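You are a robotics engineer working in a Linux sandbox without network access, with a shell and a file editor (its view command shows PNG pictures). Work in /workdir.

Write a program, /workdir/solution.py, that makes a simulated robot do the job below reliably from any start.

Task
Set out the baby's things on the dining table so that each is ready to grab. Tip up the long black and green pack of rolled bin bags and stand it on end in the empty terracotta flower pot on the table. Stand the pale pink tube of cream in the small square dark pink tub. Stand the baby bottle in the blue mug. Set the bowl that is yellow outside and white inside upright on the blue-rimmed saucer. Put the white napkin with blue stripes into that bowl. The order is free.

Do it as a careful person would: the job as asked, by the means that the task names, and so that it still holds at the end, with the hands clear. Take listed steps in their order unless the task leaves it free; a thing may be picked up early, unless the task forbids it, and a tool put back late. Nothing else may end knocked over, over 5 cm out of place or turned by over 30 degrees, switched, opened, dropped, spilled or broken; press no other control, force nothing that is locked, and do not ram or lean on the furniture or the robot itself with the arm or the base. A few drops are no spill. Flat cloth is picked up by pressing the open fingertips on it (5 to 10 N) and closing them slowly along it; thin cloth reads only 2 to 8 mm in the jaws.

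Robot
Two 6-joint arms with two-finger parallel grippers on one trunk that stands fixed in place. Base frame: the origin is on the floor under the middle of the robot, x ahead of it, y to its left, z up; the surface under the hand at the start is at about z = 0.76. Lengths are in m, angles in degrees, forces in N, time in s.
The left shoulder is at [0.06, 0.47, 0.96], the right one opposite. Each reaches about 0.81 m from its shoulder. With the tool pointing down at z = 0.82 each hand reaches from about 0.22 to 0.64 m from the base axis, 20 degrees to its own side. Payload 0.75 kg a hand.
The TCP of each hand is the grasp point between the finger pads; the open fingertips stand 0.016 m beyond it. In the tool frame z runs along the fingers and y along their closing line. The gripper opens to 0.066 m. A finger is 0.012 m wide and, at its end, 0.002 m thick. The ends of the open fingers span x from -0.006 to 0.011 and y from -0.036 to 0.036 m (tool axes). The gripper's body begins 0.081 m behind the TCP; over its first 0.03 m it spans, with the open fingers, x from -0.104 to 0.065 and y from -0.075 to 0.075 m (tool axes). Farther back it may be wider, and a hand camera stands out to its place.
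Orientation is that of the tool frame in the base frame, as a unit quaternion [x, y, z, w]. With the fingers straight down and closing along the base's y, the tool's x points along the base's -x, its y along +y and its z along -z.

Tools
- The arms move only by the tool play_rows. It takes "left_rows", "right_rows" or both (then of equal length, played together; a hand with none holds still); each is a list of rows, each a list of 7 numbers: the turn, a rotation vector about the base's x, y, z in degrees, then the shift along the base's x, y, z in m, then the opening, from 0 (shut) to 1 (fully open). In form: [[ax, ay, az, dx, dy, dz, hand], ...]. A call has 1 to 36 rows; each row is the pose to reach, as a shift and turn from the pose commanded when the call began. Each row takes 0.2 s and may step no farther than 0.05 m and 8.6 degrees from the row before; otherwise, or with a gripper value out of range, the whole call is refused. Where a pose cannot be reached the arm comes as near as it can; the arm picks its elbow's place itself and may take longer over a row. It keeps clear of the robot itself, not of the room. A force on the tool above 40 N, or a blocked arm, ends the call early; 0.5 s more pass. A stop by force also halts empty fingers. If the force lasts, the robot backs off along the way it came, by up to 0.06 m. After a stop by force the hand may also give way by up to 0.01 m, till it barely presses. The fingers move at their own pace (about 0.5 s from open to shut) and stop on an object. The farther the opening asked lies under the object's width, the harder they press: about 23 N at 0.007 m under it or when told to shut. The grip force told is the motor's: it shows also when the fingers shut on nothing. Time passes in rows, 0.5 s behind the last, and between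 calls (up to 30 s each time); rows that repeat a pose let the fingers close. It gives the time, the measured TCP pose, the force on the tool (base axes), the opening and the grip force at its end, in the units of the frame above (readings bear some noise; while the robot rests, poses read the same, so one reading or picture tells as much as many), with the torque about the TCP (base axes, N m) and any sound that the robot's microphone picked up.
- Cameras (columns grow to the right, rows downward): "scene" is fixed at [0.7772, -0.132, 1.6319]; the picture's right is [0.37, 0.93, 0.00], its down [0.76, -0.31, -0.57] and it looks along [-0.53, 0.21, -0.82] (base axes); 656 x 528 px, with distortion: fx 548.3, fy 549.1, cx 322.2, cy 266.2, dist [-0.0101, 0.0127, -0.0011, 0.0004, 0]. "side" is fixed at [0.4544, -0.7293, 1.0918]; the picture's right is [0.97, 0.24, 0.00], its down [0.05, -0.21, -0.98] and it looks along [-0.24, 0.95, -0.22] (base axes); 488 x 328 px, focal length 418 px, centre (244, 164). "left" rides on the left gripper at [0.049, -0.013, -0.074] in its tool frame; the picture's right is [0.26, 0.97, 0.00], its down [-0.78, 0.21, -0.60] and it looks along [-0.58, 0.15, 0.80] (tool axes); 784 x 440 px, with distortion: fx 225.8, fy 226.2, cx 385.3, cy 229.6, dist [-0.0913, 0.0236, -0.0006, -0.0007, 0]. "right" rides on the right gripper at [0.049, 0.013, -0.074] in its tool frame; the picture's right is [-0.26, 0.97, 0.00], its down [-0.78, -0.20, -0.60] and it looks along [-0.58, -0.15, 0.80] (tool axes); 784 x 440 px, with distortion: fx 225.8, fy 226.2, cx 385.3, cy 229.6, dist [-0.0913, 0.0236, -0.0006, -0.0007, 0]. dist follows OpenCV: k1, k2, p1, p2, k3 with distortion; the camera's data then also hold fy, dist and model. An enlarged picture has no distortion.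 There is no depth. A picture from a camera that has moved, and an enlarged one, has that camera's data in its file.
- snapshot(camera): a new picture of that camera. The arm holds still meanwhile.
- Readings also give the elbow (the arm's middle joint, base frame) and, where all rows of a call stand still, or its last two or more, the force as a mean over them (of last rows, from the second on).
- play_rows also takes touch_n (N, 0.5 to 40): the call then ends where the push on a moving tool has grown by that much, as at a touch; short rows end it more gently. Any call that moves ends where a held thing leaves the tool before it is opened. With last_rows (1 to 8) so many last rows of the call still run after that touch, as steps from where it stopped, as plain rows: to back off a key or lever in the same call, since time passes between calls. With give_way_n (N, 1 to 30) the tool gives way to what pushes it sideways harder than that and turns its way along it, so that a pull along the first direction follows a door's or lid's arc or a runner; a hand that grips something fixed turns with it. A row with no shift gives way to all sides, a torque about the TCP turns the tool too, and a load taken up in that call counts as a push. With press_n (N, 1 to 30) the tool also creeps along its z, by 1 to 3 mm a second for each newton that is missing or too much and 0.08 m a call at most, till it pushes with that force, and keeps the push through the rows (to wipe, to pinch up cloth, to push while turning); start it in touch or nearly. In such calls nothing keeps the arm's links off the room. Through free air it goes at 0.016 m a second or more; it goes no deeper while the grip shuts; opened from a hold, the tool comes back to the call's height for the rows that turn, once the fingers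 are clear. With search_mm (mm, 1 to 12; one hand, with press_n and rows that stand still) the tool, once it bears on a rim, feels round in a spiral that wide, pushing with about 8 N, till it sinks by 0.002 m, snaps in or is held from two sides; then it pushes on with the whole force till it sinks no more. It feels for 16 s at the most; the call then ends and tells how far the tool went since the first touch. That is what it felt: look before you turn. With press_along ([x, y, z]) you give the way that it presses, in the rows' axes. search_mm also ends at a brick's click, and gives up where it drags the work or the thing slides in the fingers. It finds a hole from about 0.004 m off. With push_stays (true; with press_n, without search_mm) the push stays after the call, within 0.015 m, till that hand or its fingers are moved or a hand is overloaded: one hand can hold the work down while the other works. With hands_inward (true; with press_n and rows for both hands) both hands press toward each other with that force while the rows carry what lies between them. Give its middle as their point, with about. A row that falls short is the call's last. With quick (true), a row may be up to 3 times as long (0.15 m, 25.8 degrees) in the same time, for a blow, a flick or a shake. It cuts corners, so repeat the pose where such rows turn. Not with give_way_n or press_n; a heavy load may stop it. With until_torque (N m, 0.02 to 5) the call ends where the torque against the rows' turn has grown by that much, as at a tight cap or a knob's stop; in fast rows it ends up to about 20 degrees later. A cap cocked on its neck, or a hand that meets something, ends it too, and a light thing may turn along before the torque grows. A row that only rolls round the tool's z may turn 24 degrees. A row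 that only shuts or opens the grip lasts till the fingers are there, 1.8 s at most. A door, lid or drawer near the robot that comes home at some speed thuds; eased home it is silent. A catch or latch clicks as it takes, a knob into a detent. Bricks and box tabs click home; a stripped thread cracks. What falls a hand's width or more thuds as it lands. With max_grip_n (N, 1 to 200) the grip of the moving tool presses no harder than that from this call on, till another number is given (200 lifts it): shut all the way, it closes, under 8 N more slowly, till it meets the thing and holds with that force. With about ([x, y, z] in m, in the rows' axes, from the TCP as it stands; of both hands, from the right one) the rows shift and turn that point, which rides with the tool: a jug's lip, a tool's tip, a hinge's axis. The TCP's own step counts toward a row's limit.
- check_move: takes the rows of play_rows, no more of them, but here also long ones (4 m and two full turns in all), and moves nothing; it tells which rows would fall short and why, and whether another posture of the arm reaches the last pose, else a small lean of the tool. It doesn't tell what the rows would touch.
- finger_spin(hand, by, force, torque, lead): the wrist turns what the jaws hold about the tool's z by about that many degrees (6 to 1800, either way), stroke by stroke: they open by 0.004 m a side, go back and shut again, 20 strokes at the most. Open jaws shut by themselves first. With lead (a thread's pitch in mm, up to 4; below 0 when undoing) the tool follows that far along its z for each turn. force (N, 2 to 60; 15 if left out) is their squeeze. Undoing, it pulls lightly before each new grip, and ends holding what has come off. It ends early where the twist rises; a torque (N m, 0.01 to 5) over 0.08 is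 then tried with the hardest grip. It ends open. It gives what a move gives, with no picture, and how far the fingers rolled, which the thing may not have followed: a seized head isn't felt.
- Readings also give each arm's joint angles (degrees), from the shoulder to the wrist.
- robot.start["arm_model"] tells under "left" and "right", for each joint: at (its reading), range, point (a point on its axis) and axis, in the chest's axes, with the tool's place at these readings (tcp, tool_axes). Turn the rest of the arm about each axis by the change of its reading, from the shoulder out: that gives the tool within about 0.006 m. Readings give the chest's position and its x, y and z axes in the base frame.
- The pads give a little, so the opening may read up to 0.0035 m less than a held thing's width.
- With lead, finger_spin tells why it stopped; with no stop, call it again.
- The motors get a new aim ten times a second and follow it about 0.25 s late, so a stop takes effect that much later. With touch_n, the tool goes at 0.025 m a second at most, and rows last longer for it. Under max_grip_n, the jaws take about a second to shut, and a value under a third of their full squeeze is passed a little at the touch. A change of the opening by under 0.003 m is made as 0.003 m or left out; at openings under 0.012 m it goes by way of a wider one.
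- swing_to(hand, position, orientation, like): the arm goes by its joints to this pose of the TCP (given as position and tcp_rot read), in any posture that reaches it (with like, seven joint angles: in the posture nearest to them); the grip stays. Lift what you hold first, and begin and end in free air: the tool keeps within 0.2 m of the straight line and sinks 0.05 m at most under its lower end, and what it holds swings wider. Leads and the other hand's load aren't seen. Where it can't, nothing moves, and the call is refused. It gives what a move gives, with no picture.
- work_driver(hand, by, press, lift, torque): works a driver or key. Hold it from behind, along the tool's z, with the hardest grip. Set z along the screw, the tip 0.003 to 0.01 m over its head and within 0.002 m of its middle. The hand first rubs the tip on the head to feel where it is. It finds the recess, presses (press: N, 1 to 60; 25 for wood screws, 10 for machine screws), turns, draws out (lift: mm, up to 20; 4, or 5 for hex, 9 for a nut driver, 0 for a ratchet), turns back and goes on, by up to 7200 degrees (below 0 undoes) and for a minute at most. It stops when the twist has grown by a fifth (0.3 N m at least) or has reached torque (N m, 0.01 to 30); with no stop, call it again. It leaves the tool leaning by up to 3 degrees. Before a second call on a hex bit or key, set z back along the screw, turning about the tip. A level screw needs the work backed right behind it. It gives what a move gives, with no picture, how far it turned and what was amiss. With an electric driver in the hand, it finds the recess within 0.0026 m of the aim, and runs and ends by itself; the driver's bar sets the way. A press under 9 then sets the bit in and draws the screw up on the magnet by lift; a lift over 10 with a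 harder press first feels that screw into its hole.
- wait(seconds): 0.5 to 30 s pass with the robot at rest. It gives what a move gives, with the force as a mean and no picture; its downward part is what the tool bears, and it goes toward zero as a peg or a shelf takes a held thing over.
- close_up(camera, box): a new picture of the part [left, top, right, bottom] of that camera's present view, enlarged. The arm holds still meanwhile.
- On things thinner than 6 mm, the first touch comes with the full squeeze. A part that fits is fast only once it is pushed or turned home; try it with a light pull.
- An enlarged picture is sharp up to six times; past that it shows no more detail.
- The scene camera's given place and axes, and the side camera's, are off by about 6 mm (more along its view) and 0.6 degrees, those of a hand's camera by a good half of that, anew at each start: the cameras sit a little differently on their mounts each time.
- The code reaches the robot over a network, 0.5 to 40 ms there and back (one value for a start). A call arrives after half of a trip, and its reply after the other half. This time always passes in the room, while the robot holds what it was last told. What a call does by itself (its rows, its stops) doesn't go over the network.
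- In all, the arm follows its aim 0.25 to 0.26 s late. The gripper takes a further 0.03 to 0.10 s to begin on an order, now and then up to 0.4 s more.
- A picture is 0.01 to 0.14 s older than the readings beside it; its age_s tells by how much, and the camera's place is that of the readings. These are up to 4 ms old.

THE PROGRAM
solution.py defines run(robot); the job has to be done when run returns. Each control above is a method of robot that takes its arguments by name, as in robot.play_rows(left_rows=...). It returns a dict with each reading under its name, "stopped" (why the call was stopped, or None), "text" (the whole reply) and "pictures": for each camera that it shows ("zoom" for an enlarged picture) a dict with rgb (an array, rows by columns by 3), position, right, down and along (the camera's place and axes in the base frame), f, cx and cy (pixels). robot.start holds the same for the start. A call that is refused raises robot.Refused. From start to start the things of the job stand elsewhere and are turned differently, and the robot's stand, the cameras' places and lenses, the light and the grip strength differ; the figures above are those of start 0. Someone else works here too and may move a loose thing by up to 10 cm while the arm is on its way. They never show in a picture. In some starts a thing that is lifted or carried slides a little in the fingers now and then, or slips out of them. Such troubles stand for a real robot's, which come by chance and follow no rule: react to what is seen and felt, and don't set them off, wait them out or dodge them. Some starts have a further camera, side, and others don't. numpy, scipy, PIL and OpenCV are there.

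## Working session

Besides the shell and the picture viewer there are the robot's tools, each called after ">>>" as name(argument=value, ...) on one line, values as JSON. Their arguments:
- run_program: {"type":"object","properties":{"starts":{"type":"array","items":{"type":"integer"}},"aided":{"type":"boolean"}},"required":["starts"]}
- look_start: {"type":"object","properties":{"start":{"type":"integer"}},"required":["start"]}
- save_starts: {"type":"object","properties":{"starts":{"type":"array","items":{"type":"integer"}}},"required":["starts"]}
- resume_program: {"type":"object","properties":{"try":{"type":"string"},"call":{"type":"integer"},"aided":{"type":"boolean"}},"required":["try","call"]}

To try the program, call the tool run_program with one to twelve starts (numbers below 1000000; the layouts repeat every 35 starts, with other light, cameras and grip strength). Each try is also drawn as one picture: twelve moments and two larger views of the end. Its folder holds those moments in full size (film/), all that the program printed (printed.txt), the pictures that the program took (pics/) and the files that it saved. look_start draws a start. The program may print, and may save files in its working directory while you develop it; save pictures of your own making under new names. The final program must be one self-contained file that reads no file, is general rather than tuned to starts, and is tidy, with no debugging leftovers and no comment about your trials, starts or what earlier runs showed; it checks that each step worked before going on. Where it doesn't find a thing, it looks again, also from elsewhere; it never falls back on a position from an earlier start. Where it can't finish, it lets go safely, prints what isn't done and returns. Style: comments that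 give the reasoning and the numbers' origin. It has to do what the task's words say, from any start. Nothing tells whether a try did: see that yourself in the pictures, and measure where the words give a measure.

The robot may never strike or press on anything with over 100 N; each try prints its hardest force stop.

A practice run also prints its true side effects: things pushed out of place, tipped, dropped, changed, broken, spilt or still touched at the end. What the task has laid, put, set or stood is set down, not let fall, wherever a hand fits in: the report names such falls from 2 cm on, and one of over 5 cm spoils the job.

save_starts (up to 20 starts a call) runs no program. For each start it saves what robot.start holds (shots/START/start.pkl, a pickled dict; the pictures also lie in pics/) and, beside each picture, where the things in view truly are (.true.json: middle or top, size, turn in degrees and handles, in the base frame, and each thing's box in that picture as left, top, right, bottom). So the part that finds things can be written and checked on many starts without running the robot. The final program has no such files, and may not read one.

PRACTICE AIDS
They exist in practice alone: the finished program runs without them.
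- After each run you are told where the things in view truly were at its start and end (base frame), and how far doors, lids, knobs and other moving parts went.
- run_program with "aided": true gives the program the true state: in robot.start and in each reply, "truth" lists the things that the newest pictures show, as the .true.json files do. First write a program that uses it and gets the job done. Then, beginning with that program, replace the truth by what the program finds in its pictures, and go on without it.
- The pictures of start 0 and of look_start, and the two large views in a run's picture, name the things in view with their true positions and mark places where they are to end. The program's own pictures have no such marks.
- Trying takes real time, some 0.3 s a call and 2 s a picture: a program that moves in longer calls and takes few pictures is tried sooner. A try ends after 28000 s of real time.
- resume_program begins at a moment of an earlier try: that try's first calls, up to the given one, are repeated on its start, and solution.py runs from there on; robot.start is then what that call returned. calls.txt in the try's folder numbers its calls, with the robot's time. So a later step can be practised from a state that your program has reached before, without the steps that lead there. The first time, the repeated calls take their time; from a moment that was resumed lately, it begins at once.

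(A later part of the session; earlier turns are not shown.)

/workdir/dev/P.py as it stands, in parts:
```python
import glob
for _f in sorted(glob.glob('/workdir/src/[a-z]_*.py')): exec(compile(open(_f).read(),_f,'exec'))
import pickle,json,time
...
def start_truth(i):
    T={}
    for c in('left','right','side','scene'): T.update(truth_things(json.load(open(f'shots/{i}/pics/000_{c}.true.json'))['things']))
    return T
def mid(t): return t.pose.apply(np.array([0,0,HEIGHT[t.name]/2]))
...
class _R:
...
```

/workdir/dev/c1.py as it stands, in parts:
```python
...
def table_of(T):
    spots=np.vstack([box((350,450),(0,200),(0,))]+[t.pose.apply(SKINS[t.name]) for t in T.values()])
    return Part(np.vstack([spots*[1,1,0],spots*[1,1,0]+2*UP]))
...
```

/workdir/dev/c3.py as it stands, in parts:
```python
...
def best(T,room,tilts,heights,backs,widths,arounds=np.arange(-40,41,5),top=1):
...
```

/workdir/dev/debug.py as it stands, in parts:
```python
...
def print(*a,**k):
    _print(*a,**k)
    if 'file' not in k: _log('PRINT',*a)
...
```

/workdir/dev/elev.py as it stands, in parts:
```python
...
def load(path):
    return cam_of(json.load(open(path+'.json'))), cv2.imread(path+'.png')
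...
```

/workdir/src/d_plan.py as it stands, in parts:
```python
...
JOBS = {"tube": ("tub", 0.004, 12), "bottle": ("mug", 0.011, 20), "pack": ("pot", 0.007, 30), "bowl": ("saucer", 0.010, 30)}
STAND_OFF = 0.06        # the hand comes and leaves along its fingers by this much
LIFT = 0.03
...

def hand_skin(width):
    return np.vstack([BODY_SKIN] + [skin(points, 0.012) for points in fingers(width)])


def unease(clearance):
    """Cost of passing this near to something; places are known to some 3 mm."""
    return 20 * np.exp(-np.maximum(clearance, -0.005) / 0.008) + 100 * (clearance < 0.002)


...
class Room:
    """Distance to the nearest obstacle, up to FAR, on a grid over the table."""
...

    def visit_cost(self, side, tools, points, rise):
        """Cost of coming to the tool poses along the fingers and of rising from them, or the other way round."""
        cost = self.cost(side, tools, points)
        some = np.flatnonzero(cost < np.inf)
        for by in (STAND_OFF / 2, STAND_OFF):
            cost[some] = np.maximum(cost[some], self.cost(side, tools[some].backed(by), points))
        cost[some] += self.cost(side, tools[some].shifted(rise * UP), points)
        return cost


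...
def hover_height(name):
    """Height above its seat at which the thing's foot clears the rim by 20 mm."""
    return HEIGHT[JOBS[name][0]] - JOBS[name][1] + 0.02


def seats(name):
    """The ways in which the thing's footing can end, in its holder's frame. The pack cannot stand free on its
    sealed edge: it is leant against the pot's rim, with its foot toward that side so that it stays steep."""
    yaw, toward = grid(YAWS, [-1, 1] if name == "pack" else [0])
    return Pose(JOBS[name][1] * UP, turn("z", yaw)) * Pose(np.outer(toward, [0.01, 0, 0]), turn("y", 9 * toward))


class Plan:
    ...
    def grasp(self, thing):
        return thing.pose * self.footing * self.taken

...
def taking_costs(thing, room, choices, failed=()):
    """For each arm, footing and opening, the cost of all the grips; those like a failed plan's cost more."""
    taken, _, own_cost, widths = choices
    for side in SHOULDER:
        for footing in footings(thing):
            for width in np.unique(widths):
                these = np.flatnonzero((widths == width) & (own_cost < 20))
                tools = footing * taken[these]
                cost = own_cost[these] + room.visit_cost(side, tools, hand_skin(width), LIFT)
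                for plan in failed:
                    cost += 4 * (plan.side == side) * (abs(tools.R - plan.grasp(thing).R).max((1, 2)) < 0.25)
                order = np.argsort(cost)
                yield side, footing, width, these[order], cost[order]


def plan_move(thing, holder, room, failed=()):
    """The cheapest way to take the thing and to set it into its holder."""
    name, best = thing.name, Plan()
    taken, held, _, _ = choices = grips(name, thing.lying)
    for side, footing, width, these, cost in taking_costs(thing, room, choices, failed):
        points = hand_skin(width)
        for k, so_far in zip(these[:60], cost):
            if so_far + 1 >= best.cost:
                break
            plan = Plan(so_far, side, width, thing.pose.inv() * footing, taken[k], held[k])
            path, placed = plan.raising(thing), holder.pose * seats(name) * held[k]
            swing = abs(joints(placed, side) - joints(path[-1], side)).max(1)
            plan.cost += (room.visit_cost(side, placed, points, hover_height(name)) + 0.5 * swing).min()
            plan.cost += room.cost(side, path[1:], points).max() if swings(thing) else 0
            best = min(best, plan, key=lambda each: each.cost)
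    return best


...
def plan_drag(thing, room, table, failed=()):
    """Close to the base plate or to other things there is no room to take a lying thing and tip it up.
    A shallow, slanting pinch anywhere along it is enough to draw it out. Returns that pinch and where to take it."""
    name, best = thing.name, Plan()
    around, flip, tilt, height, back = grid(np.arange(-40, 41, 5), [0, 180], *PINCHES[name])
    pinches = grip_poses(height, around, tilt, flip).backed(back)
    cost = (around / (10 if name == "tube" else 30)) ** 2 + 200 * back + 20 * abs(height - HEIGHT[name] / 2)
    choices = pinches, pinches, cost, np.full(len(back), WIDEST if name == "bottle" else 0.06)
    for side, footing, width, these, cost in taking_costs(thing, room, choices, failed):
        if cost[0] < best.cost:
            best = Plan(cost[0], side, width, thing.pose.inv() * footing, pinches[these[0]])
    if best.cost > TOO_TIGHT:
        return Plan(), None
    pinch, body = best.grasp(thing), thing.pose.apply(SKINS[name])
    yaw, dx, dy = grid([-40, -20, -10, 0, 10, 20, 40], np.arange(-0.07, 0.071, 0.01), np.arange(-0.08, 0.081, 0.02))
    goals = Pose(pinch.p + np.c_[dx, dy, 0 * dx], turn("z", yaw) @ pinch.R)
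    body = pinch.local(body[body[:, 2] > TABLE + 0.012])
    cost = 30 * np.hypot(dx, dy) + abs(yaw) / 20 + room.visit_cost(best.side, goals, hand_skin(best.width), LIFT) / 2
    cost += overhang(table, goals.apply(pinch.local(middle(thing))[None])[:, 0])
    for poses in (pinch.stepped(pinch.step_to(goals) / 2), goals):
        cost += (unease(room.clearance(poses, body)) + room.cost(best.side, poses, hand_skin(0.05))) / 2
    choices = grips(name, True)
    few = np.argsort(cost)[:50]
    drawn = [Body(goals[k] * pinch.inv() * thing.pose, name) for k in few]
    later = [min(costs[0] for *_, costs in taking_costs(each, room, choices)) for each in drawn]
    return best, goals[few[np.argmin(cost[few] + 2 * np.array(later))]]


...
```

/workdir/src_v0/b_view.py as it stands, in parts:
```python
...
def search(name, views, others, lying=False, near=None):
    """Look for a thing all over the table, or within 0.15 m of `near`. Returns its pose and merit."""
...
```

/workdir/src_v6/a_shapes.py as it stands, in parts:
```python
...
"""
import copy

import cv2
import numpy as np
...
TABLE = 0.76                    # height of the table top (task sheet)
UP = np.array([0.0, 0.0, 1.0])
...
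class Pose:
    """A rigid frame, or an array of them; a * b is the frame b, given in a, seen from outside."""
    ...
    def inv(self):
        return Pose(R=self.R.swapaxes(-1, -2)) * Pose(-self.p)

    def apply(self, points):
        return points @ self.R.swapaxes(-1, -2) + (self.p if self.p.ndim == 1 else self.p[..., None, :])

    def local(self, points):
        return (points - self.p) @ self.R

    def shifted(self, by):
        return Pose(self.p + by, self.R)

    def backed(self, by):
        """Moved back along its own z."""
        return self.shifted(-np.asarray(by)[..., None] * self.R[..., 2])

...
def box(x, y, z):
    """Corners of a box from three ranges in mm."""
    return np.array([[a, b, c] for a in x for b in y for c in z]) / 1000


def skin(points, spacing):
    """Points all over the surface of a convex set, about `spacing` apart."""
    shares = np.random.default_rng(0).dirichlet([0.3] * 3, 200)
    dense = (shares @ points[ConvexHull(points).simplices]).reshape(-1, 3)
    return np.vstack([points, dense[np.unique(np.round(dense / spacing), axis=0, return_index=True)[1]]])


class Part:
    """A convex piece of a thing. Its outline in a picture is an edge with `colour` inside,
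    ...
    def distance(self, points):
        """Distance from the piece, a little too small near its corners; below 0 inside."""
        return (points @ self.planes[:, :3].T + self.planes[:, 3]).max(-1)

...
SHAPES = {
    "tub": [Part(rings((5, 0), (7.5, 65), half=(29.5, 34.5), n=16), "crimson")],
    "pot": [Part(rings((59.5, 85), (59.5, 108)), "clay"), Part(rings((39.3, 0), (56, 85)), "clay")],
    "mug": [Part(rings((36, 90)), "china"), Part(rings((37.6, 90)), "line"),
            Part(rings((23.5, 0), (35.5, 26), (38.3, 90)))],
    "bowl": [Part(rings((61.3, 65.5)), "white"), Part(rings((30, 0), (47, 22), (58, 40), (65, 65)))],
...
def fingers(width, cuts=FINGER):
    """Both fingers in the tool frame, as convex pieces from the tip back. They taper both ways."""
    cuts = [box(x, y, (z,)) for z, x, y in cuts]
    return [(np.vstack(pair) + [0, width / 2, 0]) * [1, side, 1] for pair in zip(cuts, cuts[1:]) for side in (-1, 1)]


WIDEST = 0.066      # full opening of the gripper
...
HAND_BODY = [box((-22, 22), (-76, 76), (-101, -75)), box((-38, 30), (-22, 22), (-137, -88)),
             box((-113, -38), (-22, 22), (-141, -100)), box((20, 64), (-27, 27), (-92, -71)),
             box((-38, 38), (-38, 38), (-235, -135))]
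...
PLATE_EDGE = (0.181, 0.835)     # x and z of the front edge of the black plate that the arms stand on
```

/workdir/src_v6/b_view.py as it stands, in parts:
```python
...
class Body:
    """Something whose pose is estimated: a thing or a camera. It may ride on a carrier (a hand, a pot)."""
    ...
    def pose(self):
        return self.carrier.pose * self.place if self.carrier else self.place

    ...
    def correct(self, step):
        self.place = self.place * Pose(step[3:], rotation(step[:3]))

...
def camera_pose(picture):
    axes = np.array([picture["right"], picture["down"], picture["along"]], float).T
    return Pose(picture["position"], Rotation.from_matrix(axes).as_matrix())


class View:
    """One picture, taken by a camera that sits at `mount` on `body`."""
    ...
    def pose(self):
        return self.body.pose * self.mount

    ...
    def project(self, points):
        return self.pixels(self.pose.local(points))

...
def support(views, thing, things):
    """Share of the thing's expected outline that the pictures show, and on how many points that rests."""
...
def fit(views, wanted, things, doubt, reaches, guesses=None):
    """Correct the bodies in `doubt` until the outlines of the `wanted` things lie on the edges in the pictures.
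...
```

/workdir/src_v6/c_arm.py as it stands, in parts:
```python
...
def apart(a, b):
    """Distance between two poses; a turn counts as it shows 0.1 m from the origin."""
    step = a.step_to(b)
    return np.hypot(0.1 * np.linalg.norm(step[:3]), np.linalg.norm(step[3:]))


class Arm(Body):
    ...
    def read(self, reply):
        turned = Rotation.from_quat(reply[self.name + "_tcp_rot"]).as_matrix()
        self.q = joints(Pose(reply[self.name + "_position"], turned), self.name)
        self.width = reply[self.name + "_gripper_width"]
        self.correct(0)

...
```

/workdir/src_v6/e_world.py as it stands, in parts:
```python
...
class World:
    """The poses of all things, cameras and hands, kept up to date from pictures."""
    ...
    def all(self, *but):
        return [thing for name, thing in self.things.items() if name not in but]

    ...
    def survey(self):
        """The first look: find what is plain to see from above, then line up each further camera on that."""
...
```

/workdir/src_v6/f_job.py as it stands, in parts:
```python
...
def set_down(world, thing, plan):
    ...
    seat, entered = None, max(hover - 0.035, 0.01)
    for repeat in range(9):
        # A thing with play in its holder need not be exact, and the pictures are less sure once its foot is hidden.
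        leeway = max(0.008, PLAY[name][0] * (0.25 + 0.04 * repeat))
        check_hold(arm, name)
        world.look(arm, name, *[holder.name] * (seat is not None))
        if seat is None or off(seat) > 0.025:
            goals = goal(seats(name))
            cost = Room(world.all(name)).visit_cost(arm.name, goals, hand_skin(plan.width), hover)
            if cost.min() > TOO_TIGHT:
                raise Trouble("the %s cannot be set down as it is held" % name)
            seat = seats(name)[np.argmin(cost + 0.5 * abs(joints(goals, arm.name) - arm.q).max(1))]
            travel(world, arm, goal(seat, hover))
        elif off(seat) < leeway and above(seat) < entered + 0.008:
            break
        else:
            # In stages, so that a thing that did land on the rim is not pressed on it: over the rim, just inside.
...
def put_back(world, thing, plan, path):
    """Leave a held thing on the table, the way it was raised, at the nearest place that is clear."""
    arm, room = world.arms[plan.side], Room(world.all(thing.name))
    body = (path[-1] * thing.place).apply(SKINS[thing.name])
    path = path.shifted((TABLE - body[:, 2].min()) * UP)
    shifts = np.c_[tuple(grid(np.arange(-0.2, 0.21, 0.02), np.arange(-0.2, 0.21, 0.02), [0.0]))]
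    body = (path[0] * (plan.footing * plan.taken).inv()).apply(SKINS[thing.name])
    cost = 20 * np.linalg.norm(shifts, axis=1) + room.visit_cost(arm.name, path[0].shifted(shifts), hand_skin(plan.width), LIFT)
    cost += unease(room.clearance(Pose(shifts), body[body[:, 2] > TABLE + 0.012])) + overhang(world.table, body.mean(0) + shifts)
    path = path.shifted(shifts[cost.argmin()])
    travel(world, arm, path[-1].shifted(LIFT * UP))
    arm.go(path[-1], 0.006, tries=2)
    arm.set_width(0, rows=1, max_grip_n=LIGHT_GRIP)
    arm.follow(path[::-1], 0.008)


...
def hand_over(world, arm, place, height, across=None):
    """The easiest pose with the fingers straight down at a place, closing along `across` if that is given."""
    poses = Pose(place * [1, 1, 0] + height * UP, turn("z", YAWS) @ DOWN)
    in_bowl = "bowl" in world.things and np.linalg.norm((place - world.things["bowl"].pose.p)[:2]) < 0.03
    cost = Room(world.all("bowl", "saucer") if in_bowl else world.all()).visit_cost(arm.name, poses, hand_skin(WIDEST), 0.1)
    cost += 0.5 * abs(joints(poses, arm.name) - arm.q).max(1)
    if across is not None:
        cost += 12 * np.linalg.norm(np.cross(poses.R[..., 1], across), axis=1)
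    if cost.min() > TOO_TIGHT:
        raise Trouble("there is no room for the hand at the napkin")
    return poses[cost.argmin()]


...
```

```bash
cd /workdir && python3 - <<'EOF'
import re
p='src/d_plan.py'; s=open(p).read()
s=s.replace('''def unease(clearance):''','''@functools.lru_cache
def swept_skin(width):
    """Points all over the space that the hand sweeps on its way in, too close together for a corner to get between."""
    return np.vstack([skin(np.vstack([points, points - STAND_OFF * UP]), 0.009) for points in fingers(width) + HAND_BODY])


def unease(clearance):''')
s=s.replace('''    def visit_cost(self, side, tools, points, rise):
        """Cost of coming to the tool poses along the fingers and of rising from them, or the other way round."""
        cost = self.cost(side, tools, points)
        some = np.flatnonzero(cost < np.inf)
        for by in (STAND_OFF / 2, STAND_OFF):
            cost[some] = np.maximum(cost[some], self.cost(side, tools[some].backed(by), points))
''','''    def visit_cost(self, side, tools, width, rise):
        """Cost of coming to the tool poses along the fingers and of rising from them, or the other way round."""
        cost, points = self.cost(side, tools, swept_skin(width)), hand_skin(width)
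        some = np.flatnonzero(cost < np.inf)
        cost[some] = np.maximum(cost[some], self.cost(side, tools[some].backed(STAND_OFF), points))
''')
s=s.replace('room.visit_cost(side, tools, hand_skin(width), LIFT)','room.visit_cost(side, tools, width, LIFT)')
s=s.replace('room.visit_cost(side, placed, points, hover_height(name))','room.visit_cost(side, placed, width, hover_height(name))')
s=s.replace('''        points = hand_skin(width)
        for k, so_far''','''        for k, so_far''').replace('room.cost(side, path[1:], points).max() if swings','room.cost(side, path[1:], hand_skin(width)).max() if swings')
s=s.replace('room.visit_cost(best.side, goals, hand_skin(best.width), LIFT)','room.visit_cost(best.side, goals, best.width, LIFT)')
s=s.replace('def hand_skin(width):','@functools.lru_cache\ndef hand_skin(width):')
open(p,'w').write(s)
p='src/f_job.py'; s=open(p).read()
s=s.replace('goals, hand_skin(plan.width), hover)','goals, plan.width, hover)').replace('path[0].shifted(shifts), hand_skin(plan.width), LIFT)','path[0].shifted(shifts), plan.width, LIFT)').replace('poses, hand_skin(WIDEST), 0.1)','poses, WIDEST, 0.1)')
open(p,'w').write(s)
p='src/a_shapes.py'; s=open(p).read()
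s=s.replace('import copy\n','import copy\nimport functools\n'); open(p,'w').write(s)
EOF
sed -i "s#glob.glob('/workdir/src/\[a-z\]_\*.py')#glob.glob('/workdir/%s/[a-z]_*.py'%__import__('os').environ.get('SRC','src'))#" dev/P.py && head -3 dev/P.py
cat > dev/c5.py <<'EOF'
import sys; sys.path.insert(0,'dev')
import P
from P import *
from c1 import table_of
def fine(points,sp=.003):
    sh=np.random.default_rng(0).dirichlet([0.5]*3,3000); d=(sh@points[ConvexHull(points).simplices]).reshape(-1,3)
    return np.vstack([points,d[np.unique(np.round(d/sp),axis=0,return_index=True)[1]]])
FS={}
def fs(w):
    if w not in FS: FS[w]=np.vstack([fine(np.vstack([p,p-.06*UP])) for p in fingers(w)+HAND_BODY])
    return FS[w]
def true_clear(T,g,w,dx):
    Pn=g.apply(fs(w)); out={'plate':np.hypot(np.maximum(Pn[:,0]-dx-PLATE_EDGE[0],0),np.maximum(Pn[:,2]-PLATE_EDGE[1],0)).min(),'table':Pn[:,2].min()-TABLE}
    for n,t in T.items():
        if n!='pack':
            near=Pn[np.linalg.norm(Pn-mid(t),axis=1)<.13]
            if len(near): out[n]=min(part.distance(t.pose.local(near)).min() for part in SHAPES[n] if part.planes is not None)
    return ' '.join('%s %.0f'%(n,v*1000) for n,v in sorted(out.items(),key=lambda kv:kv[1]) if v<.007)
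for i in map(int,sys.argv[2:]):
  for dx in eval(sys.argv[1]):
    T=start_truth(i); t0=time.time()
    for t in T.values(): t.place=t.place.shifted(np.array([dx,0,0]))
    table=table_of(T)
    for n in('tube','bottle'): T[n].place=T[JOBS[n][0]].pose*seats(n)[0]
    room=Room([t for t in T.values() if t is not T['pack']]); pk=T['pack']; drags=[]; out='%2d %+.0f:'%(i,dx*1000)
    for _ in range(7):
        p=plan_move(pk,T['pot'],room)
        if p.cost>25 and len(drags)<3:
            d,g=plan_drag(pk,room,table,drags)
            if d.cost+10<p.cost and apart(d.grasp(pk),g)>.005:
                drags.append(d); out+=' drag %.0f [%s] by %s [%s];'%(d.cost,true_clear(T,d.grasp(pk),d.width,dx),np.round((g.p-d.grasp(pk).p)[:2]*1000).astype(int),true_clear(T,g,d.width,dx))
                pk.place=g*d.grasp(pk).inv()*pk.pose; continue
        out+=' TAKE %.0f [%s]'%(p.cost,p.side and true_clear(T,p.grasp(pk),p.width,dx)); break
    print(out,'%.0fs'%(time.time()-t0),flush=True)
EOF
export OMP_NUM_THREADS=1; (SRC=src_v6 python3 dev/c5.py "(-.006,0,.004)" 32 27 1 19 18 21 29 > /tmp/old.txt 2>&1 &); timeout 570 python3 dev/c5.py "(-.006,0,.004)" 32 27 1 19 18 21 29 > /tmp/new.txt 2>&1; cat /tmp/old.txt; echo; cat /tmp/new.txt
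```

```text
import glob
for _f in sorted(glob.glob('/workdir/%s/[a-z]_*.py'%__import__('os').environ.get('SRC','src'))): exec(compile(open(_f).read(),_f,'exec'))
import pickle,json,time
32 -6: drag 21 [table 7] by [30 20] [table 7]; TAKE 11 [table 4] 12s
32 +0: drag 14 [] by [40 20] []; TAKE 7 [] 10s
32 +4: drag 10 [] by [20  0] []; TAKE 9 [table 4] 10s
27 -6: drag 33 [table 3] by [60 20] [table 3 pot 6]; TAKE 6 [] 10s
27 +0: drag 21 [table 2 pot 6] by [50 20] [table 2]; TAKE 6 [] 9s
27 +4: drag 15 [table 5 plate 6] by [40  0] [table 5]; TAKE 8 [table 6] 10s
 1 -6: drag 23 [tube 5 tub 6] by [10 20] [tube 5]; TAKE 22 [table 1] 11s
 1 +0: drag 15 [plate 5] by [10  0] [tub 3 pot 6]; TAKE 27 [table 3 tub 4 plate 5] 20s
 1 +4: drag 13 [plate 5] by [10  0] [tub 3 pot 6]; TAKE 25 [table 3 tub 4 plate 5] 11s
19 -6: drag 31 [tub 4 table 5] by [ 10 -20] [tube 2 tub 3 table 5]; drag 14 [tub 6] by [20 40] [tub 4 tube 5]; drag 9 [] by [ 0 20] []; TAKE 23 [table 1] 32s
19 +0: drag 15 [] by [ 10 -20] [tube 2 tub 3]; drag 11 [] by [20 40] []; TAKE 21 [table 4 tub 7] 22s
19 +4: drag 12 [plate 6] by [ 10 -40] [tube 2 tub 4]; TAKE 13 [table 4] 11s
18 -6: drag 16 [] by [20  0] [tub 4 tube 6]; drag 12 [] by [  0 -80] []; TAKE 21 [table 4 tub 5] 24s
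18 +0: drag 13 [] by [ 20 -20] [tube 3 tub 4]; TAKE 13 [table 4] 10s
18 +4: drag 12 [plate 5] by [ 20 -20] []; TAKE 12 [] 9s
21 -6: drag 17 [] by [10  0] [tub 7]; drag 12 [] by [10  0] [tub 5 tube 7]; TAKE 23 [] 21s
21 +0: drag 12 [] by [20  0] [tub 0 pot 6]; TAKE 16 [] 11s
21 +4: drag 10 [plate 7] by [10  0] []; TAKE 17 [table 4] 12s
29 -6: drag 15 [] by [20  0] []; TAKE 25 [table 0 tub 7] 12s
29 +0: drag 11 [] by [20  0] []; TAKE 17 [table 6] 11s
29 +4: drag 9 [] by [20  0] []; TAKE 14 [table 6] 12s

32 -6: drag 21 [table 7] by [30 20] [table 7]; TAKE 11 [table 4] 14s
32 +0: drag 14 [] by [40 20] []; TAKE 7 [] 12s
32 +4: drag 10 [] by [20  0] []; TAKE 10 [table 4] 11s
27 -6: drag 33 [table 3] by [60 20] [table 3 pot 6]; TAKE 6 [] 11s
27 +0: drag 21 [table 2 pot 6] by [50 20] [table 2]; TAKE 6 [] 11s
27 +4: drag 15 [table 6 plate 7] by [30 20] [table 6]; TAKE 14 [table 4] 11s
 1 -6: drag 23 [tube 5 tub 6] by [10 20] [tube 5]; TAKE 22 [table 1] 14s
 1 +0: drag 15 [plate 5] by [10  0] [tub 3 pot 6]; TAKE 27 [table 3 tub 4 plate 5] 24s
 1 +4: drag 14 [plate 4] by [10  0] [tub 4 pot 6]; TAKE 25 [table 3 tub 4 plate 5] 14s
19 -6: drag 31 [tub 4 table 5] by [ 10 -80] [tub -5 table 5]; TAKE 24 [table 3 tub 6 pot 7] 14s
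19 +0: drag 15 [] by [20 20] [pot -2 tube 2 tub 6]; drag 8 [] by [10 20] []; TAKE 18 [table 4] 26s
19 +4: drag 12 [plate 6] by [ 10 -20] [tube 6]; TAKE 22 [plate 3] 14s
18 -6: drag 16 [] by [20  0] [tub 4 tube 6]; drag 12 [] by [  0 -80] []; TAKE 24 [table 3 tub 6] 26s
18 +0: drag 13 [] by [ 20 -20] [tube 3 tub 4]; TAKE 13 [table 4] 11s
18 +4: drag 12 [plate 5] by [ 10 -40] []; TAKE 17 [table 4] 13s
21 -6: drag 17 [] by [10  0] [tub 7]; drag 12 [] by [20 20] [tub 4 tube 7]; TAKE 16 [] 28s
21 +0: drag 12 [] by [10  0] [tub 7]; TAKE 24 [table 1] 13s
21 +4: drag 10 [plate 7] by [10  0] []; TAKE 17 [table 4] 12s
29 -6: drag 15 [] by [20  0] []; TAKE 25 [table 0 tub 7] 15s
29 +0: drag 11 [] by [20  0] []; TAKE 17 [table 6] 13s
29 +4: drag 9 [] by [20  0] []; TAKE 14 [table 6] 14s
```

```bash
cd /workdir && python3 - <<'EOF'
import glob,re,numpy as np
out=[]
for f in sorted(glob.glob('runs/0[23]*/log.txt')):
    L=open(f).read().splitlines(); sh=None
    for l in L:
        m=re.search(r'shift \[([^\]]*)\]',l)
        if m: sh=[float(x) for x in m[1].split()]
        if 'PLAN pack' in l:
            if sh: out.append((f.split('/')[1],sh[0],sh[1]))
            break
print(len(out)); 
for r in sorted({o[0][:3] for o in out}): print(r,[int(o[1]) for o in out if o[0].startswith(r)])
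EOF
python3 - <<'EOF'
import sys; sys.path.insert(0,'/workdir/dev')
import os; os.chdir('/workdir')
from P import *
T=[]
for i in (0,3,5,12,19,27):
    S=pickle.load(open(f'shots/{i}/start.pkl','rb')); row=[]
    for c in ('scene','side'):
        v=View(S['pictures'][c],Body(camera_pose(S['pictures'][c]))); im=np.ascontiguousarray(S['pictures'][c]['rgb'][...,::-1]); im=(255*(im/255.)**.7).astype(np.uint8)
        for z,col in ((.835,(0,255,0)),(.785,(0,0,255)),(.775,(255,0,255))):
            for u in v.project(np.array([[.181,y,z] for y in np.arange(-.6,.61,.05)])): cv2.circle(im,tuple(np.round(u).astype(int).tolist()),1,col,-1)
        row.append(cv2.resize(im,(int(im.shape[1]*380/im.shape[0]),380)))
    t=np.hstack(row); T.append(np.pad(t,((0,0),(0,max(0,1100-t.shape[1])),(0,0)))[:,:1100])
cv2.imwrite('view/plate.png',np.vstack([np.hstack(T[k:k+2]) for k in (0,2,4)]))
EOF
```

```text
46
025 [6, 3, -4, 3, 1, -2, -4, -1, -4, -1, -5, -6]
026 [1, -6, 2, -3, -7, -1]
029 [-1, 2, -1, -8, -2]
031 [5, 1, 0, 5, -7, 5, 9, -5, 4, -1, -7, 5]
032 [0, 4, 9, -4, 4, 0]
037 [4, 2, -1, 0, -4]
```

View /workdir/view/plate.png

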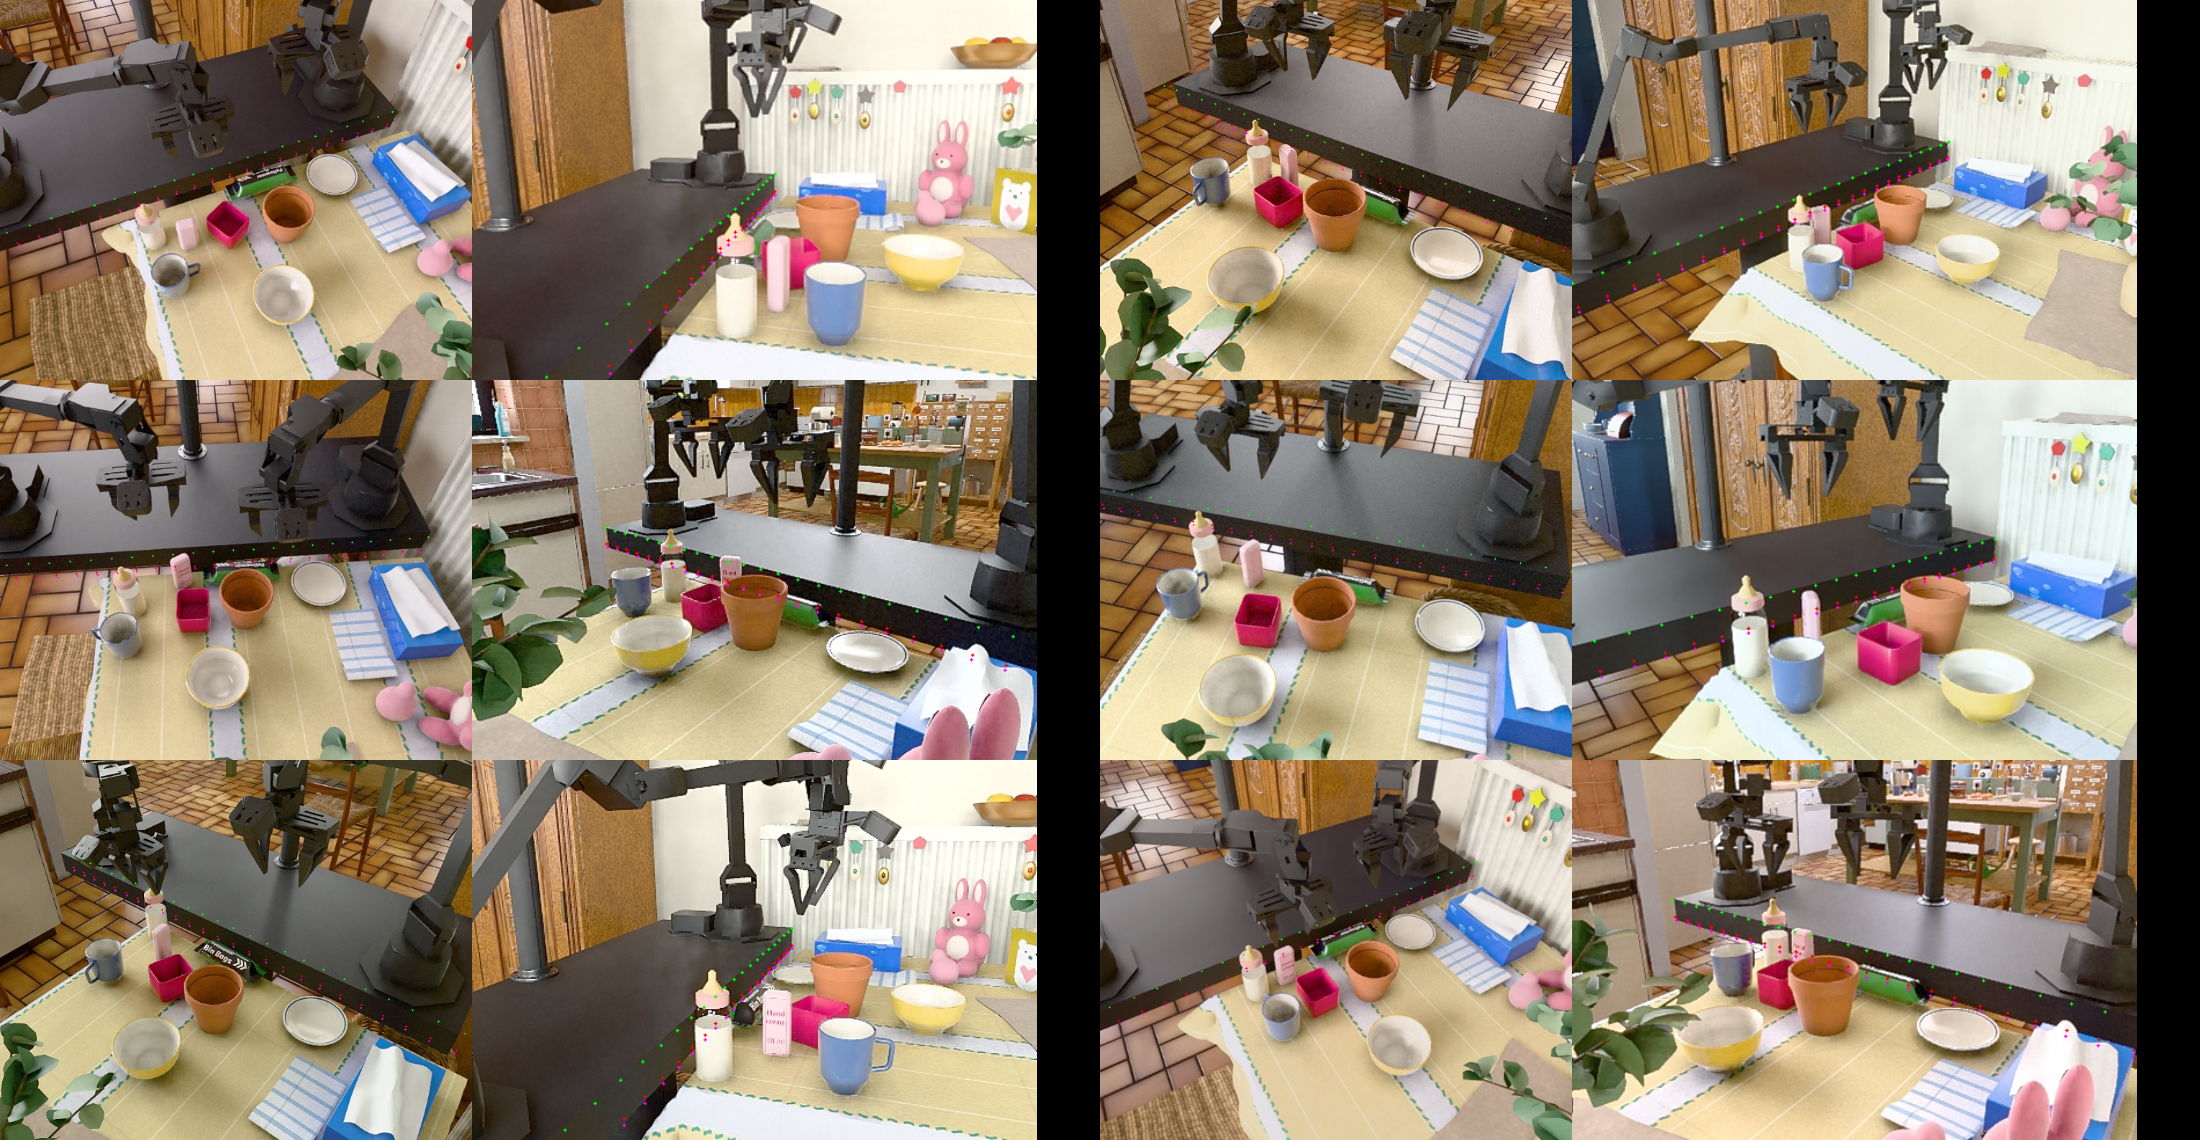

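```bash
cd /workdir && cat > dev/c6.py <<'EOF'
import sys; sys.path.insert(0,'dev')
import P
from P import *
import copy
res=[]
for i in map(int,sys.argv[1:]):
    r=P._R(); r.start=pickle.load(open(f'shots/{i}/start.pkl','rb')); T=start_truth(i); row=[]
    for ns in (0,1):
        w=World(r); w.cameras=w.cameras[:2-ns]; w.survey()
        def sh(w): return np.median([mid(t)-mid(T[n]) for n,t in w.things.items() if n in T],0)[:2]*1000
        row.append(sh(w)[0])
        keep=[(b,b.place) for b in w.all()+w.cameras]; offs=[(a,a.offset.copy()) for a in w.arms.values()]; M=w.doubt.matrix.copy()
        for zlow,ztop in ((775,835),(775,None)):
            for b,p in keep: b.place=p
            for a,o in offs: a.correct(o-a.offset)
            w.doubt.matrix=M.copy()
            SHAPES['plate']=[Part(box((180,181),(-550,550),(zlow,ztop or 900)),'black')]
            plate=Body(Pose(),'plate'); V=w.views[:len(w.cameras)]
            fit(V,w.all()+[plate],w.all(),w.doubt,(14,8,4))
            row+=[sh(w)[0],support(V,plate,w.all())[0]*100]
    print(i,np.round(row,1),flush=True); res.append(row)
res=np.array(res); print('mean',res.mean(0)); print('sd',res.std(0))
EOF
export OMP_NUM_THREADS=1; (python3 dev/c6.py $(seq 0 17) > /tmp/a.txt 2>&1 &); timeout 570 python3 dev/c6.py $(seq 18 35) > /tmp/b.txt 2>&1; sleep 15; cat /tmp/a.txt /tmp/b.txt
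```

```text
0 [ 3.   2.4 18.9  2.2 18.3  3.1  2.6 26.9  2.4 25.1]
1 [ 2.1 -0.3 26.8 -0.4 20.1  1.9  0.1 37.8 -0.1 28.1]
2 [-8.6 -1.1 40.  -4.3 15.2 -6.1 -4.4 22.6 -2.4 27.5]
3 [ -7.3  -0.6  33.1  -2.8  26.6 -11.   -3.5  29.5  -4.9  34.6]
4 [ 1.3  0.5 29.3  0.5 20.6  1.2  0.6 24.9  0.7 26.2]
5 [-6.3  1.1 51.3 -5.5 23.1 -7.3 -6.4 18.  -8.2 20. ]
6 [ 2.9 -0.7 26.7 -0.7 27.5  3.2 -1.3 34.1 -1.2 34.5]
7 [-8.4  1.2 29.6  1.2 25.9 -8.6  1.5 32.5  1.5 30.5]
8 [ 1.7  0.8 53.6 -0.4 30.1  2.9  1.5 59.8  0.4 37.6]
9 [ 1.6  0.7 54.9  0.3 34.6  2.6  1.  32.7  1.2 32.6]
10 [-1.   0.6 62.6 -0.7 32.8 -2.   0.4 41.6  0.2 29. ]
11 [-5.8 -0.2 31.4  0.1 31.5 -6.1 -0.6 35.4 -0.  38.2]
12 [ 6.  -0.  41.4 -0.5 27.6  9.7  1.5 45.   0.3 29.4]
13 [ 1.1  0.6 13.2  0.1 15.4 -4.9 -2.6 27.1 -2.9 29. ]
14 [ 4.  -0.7 25.  -0.6 24.7  2.5 -0.7 30.7 -0.7 29.5]
15 [ 1.5 -1.2 24.3 -0.9 22.4  1.3 -0.2 22.2 -0.2 24.3]
16 [-6.1  3.3 50.1  1.7 36.2 -3.9  3.  56.8 -2.  31.2]
17 [ -4.4 -11.7   5.4 -13.4   6.6  -4.7  -4.5   3.4  -6.9   8.1]
mean [-1.26 -0.29 34.31 -1.35 24.41 -1.46 -0.67 32.27 -1.27 28.64]
sd [ 4.62  2.99 15.08  3.46  7.4   5.22  2.56 12.91  2.79  6.68]
18 [ 0.9  1.5 32.5  1.4 25.4 -0.7  2.2 37.   2.  30.7]
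19 [ 2.5  0.4 30.7  0.3 21.8  8.1  1.2 35.9  1.  25.8]
20 [-3.4 -0.3 24.7 -0.3 27.7 -6.2  0.2 26.1  0.3 28.7]
21 [ 0.8  0.3 53.   0.1 25.6  0.4  0.7 37.   0.6 34.8]
22 [-3.4  0.9 37.9 -0.6 25.5 -4.1  2.2 47.7  1.8 33.6]
23 [ -6.   -0.4  39.2  -2.4  21.6 -14.3 -10.4  21.5 -11.2  18.1]
24 [-5.5 -0.7 49.3 -0.9 33.6 -3.8 -0.5 32.4 -0.5 34.3]
25 [-2.5  3.  57.6  3.2 37.3 -2.5  0.3 63.6 -0.9 35.2]
26 [ 0.8  0.4 40.1  0.  25.7  0.8  2.5 14.7  2.3 14.5]
27 [-2.4  0.5 54.8 -0.3 28.6 -1.7  0.7 34.   0.8 34.3]
28 [-1.2  0.2 32.3  0.2 31.2  1.   1.3 33.8  1.2 33.9]
29 [-2.7  0.7 44.2 -0.3 22.9 -5.6 -1.  17.2 -2.3 19.9]
30 [-0.9  1.1 37.8  1.  30.3 -4.   0.6 40.9  0.4 32.8]
31 [-5.6 -1.7 10.7 -0.1 14.4  9.3  7.3 18.9  7.6 20.6]
32 [-8.  -0.  19.6 -0.2 21.5 -8.1 -1.2 22.6 -1.2 27.9]
33 [ 1.   1.  52.8  0.2 30.4  1.   1.8 57.9  0.6 35.3]
34 [-8.7 -0.2 39.3 -1.9 21.5 -7.9 -7.1  4.8 -1.8 12.2]
35 [-4.6 -5.5  7.8 -5.8  8.1 -5.5 -7.7 10.4 -6.4 10.3]
mean [-2.72  0.06 36.91 -0.36 25.17 -2.43 -0.38 30.91 -0.31 26.83]
sd [ 3.17  1.66 14.05  1.77  6.62  5.47  4.04 15.24  3.74  8.4 ]
```

```bash
cd /workdir && ls && md5sum solution.py final_v6.py && ls src src_v6 && diff -r src src_v6; wc -l final_v6.py
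```

```text
build.sh
dev
final_v6.py
pics
runs
shots
solution.py
src
src_v0
src_v1
src_v2
src_v3
src_v4
src_v5
src_v6
start0
view
4e2830578bde5f1096cb3e15d535968e  solution.py
53beca7bd5f04b9e4e1911fd6f7679c1  final_v6.py
src:
a_shapes.py
b_view.py
c_arm.py
d_plan.py
e_world.py
f_job.py

src_v6:
a_shapes.py
b_view.py
c_arm.py
d_plan.py
e_world.py
f_job.py
diff -r src/a_shapes.py src_v6/a_shapes.py
10d9
< import functools
diff -r src/d_plan.py src_v6/d_plan.py
21d20
< @functools.lru_cache
26,31d24
< @functools.lru_cache
< def swept_skin(width):
<     """Points all over the space that the hand sweeps on its way in, too close together for a corner to get between."""
<     return np.vstack([skin(np.vstack([points, points - STAND_OFF * UP]), 0.009) for points in fingers(width) + HAND_BODY])
< 
< 
80c73
<     def visit_cost(self, side, tools, width, rise):
---
>     def visit_cost(self, side, tools, points, rise):
82c75
<         cost, points = self.cost(side, tools, swept_skin(width)), hand_skin(width)
---
>         cost = self.cost(side, tools, points)
84c77,78
<         cost[some] = np.maximum(cost[some], self.cost(side, tools[some].backed(STAND_OFF), points))
---
>         for by in (STAND_OFF / 2, STAND_OFF):
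>             cost[some] = np.maximum(cost[some], self.cost(side, tools[some].backed(by), points))
199c193
<                 cost = own_cost[these] + room.visit_cost(side, tools, width, LIFT)
---
>                 cost = own_cost[these] + room.visit_cost(side, tools, hand_skin(width), LIFT)
210a205
>         points = hand_skin(width)
217,218c212,213
<             plan.cost += (room.visit_cost(side, placed, width, hover_height(name)) + 0.5 * swing).min()
<             plan.cost += room.cost(side, path[1:], hand_skin(width)).max() if swings(thing) else 0
---
>             plan.cost += (room.visit_cost(side, placed, points, hover_height(name)) + 0.5 * swing).min()
>             plan.cost += room.cost(side, path[1:], points).max() if swings(thing) else 0
246c241
<     cost = 30 * np.hypot(dx, dy) + abs(yaw) / 20 + room.visit_cost(best.side, goals, best.width, LIFT) / 2
---
>     cost = 30 * np.hypot(dx, dy) + abs(yaw) / 20 + room.visit_cost(best.side, goals, hand_skin(best.width), LIFT) / 2
diff -r src/f_job.py src_v6/f_job.py
187c187
<             cost = Room(world.all(name)).visit_cost(arm.name, goals, plan.width, hover)
---
>             cost = Room(world.all(name)).visit_cost(arm.name, goals, hand_skin(plan.width), hover)
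214c214
<     cost = 20 * np.linalg.norm(shifts, axis=1) + room.visit_cost(arm.name, path[0].shifted(shifts), plan.width, LIFT)
---
>     cost = 20 * np.linalg.norm(shifts, axis=1) + room.visit_cost(arm.name, path[0].shifted(shifts), hand_skin(plan.width), LIFT)
257c257
<     cost = Room(world.all("bowl", "saucer") if in_bowl else world.all()).visit_cost(arm.name, poses, WIDEST, 0.1)
---
>     cost = Room(world.all("bowl", "saucer") if in_bowl else world.all()).visit_cost(arm.name, poses, hand_skin(WIDEST), 0.1)
1640 final_v6.py
```

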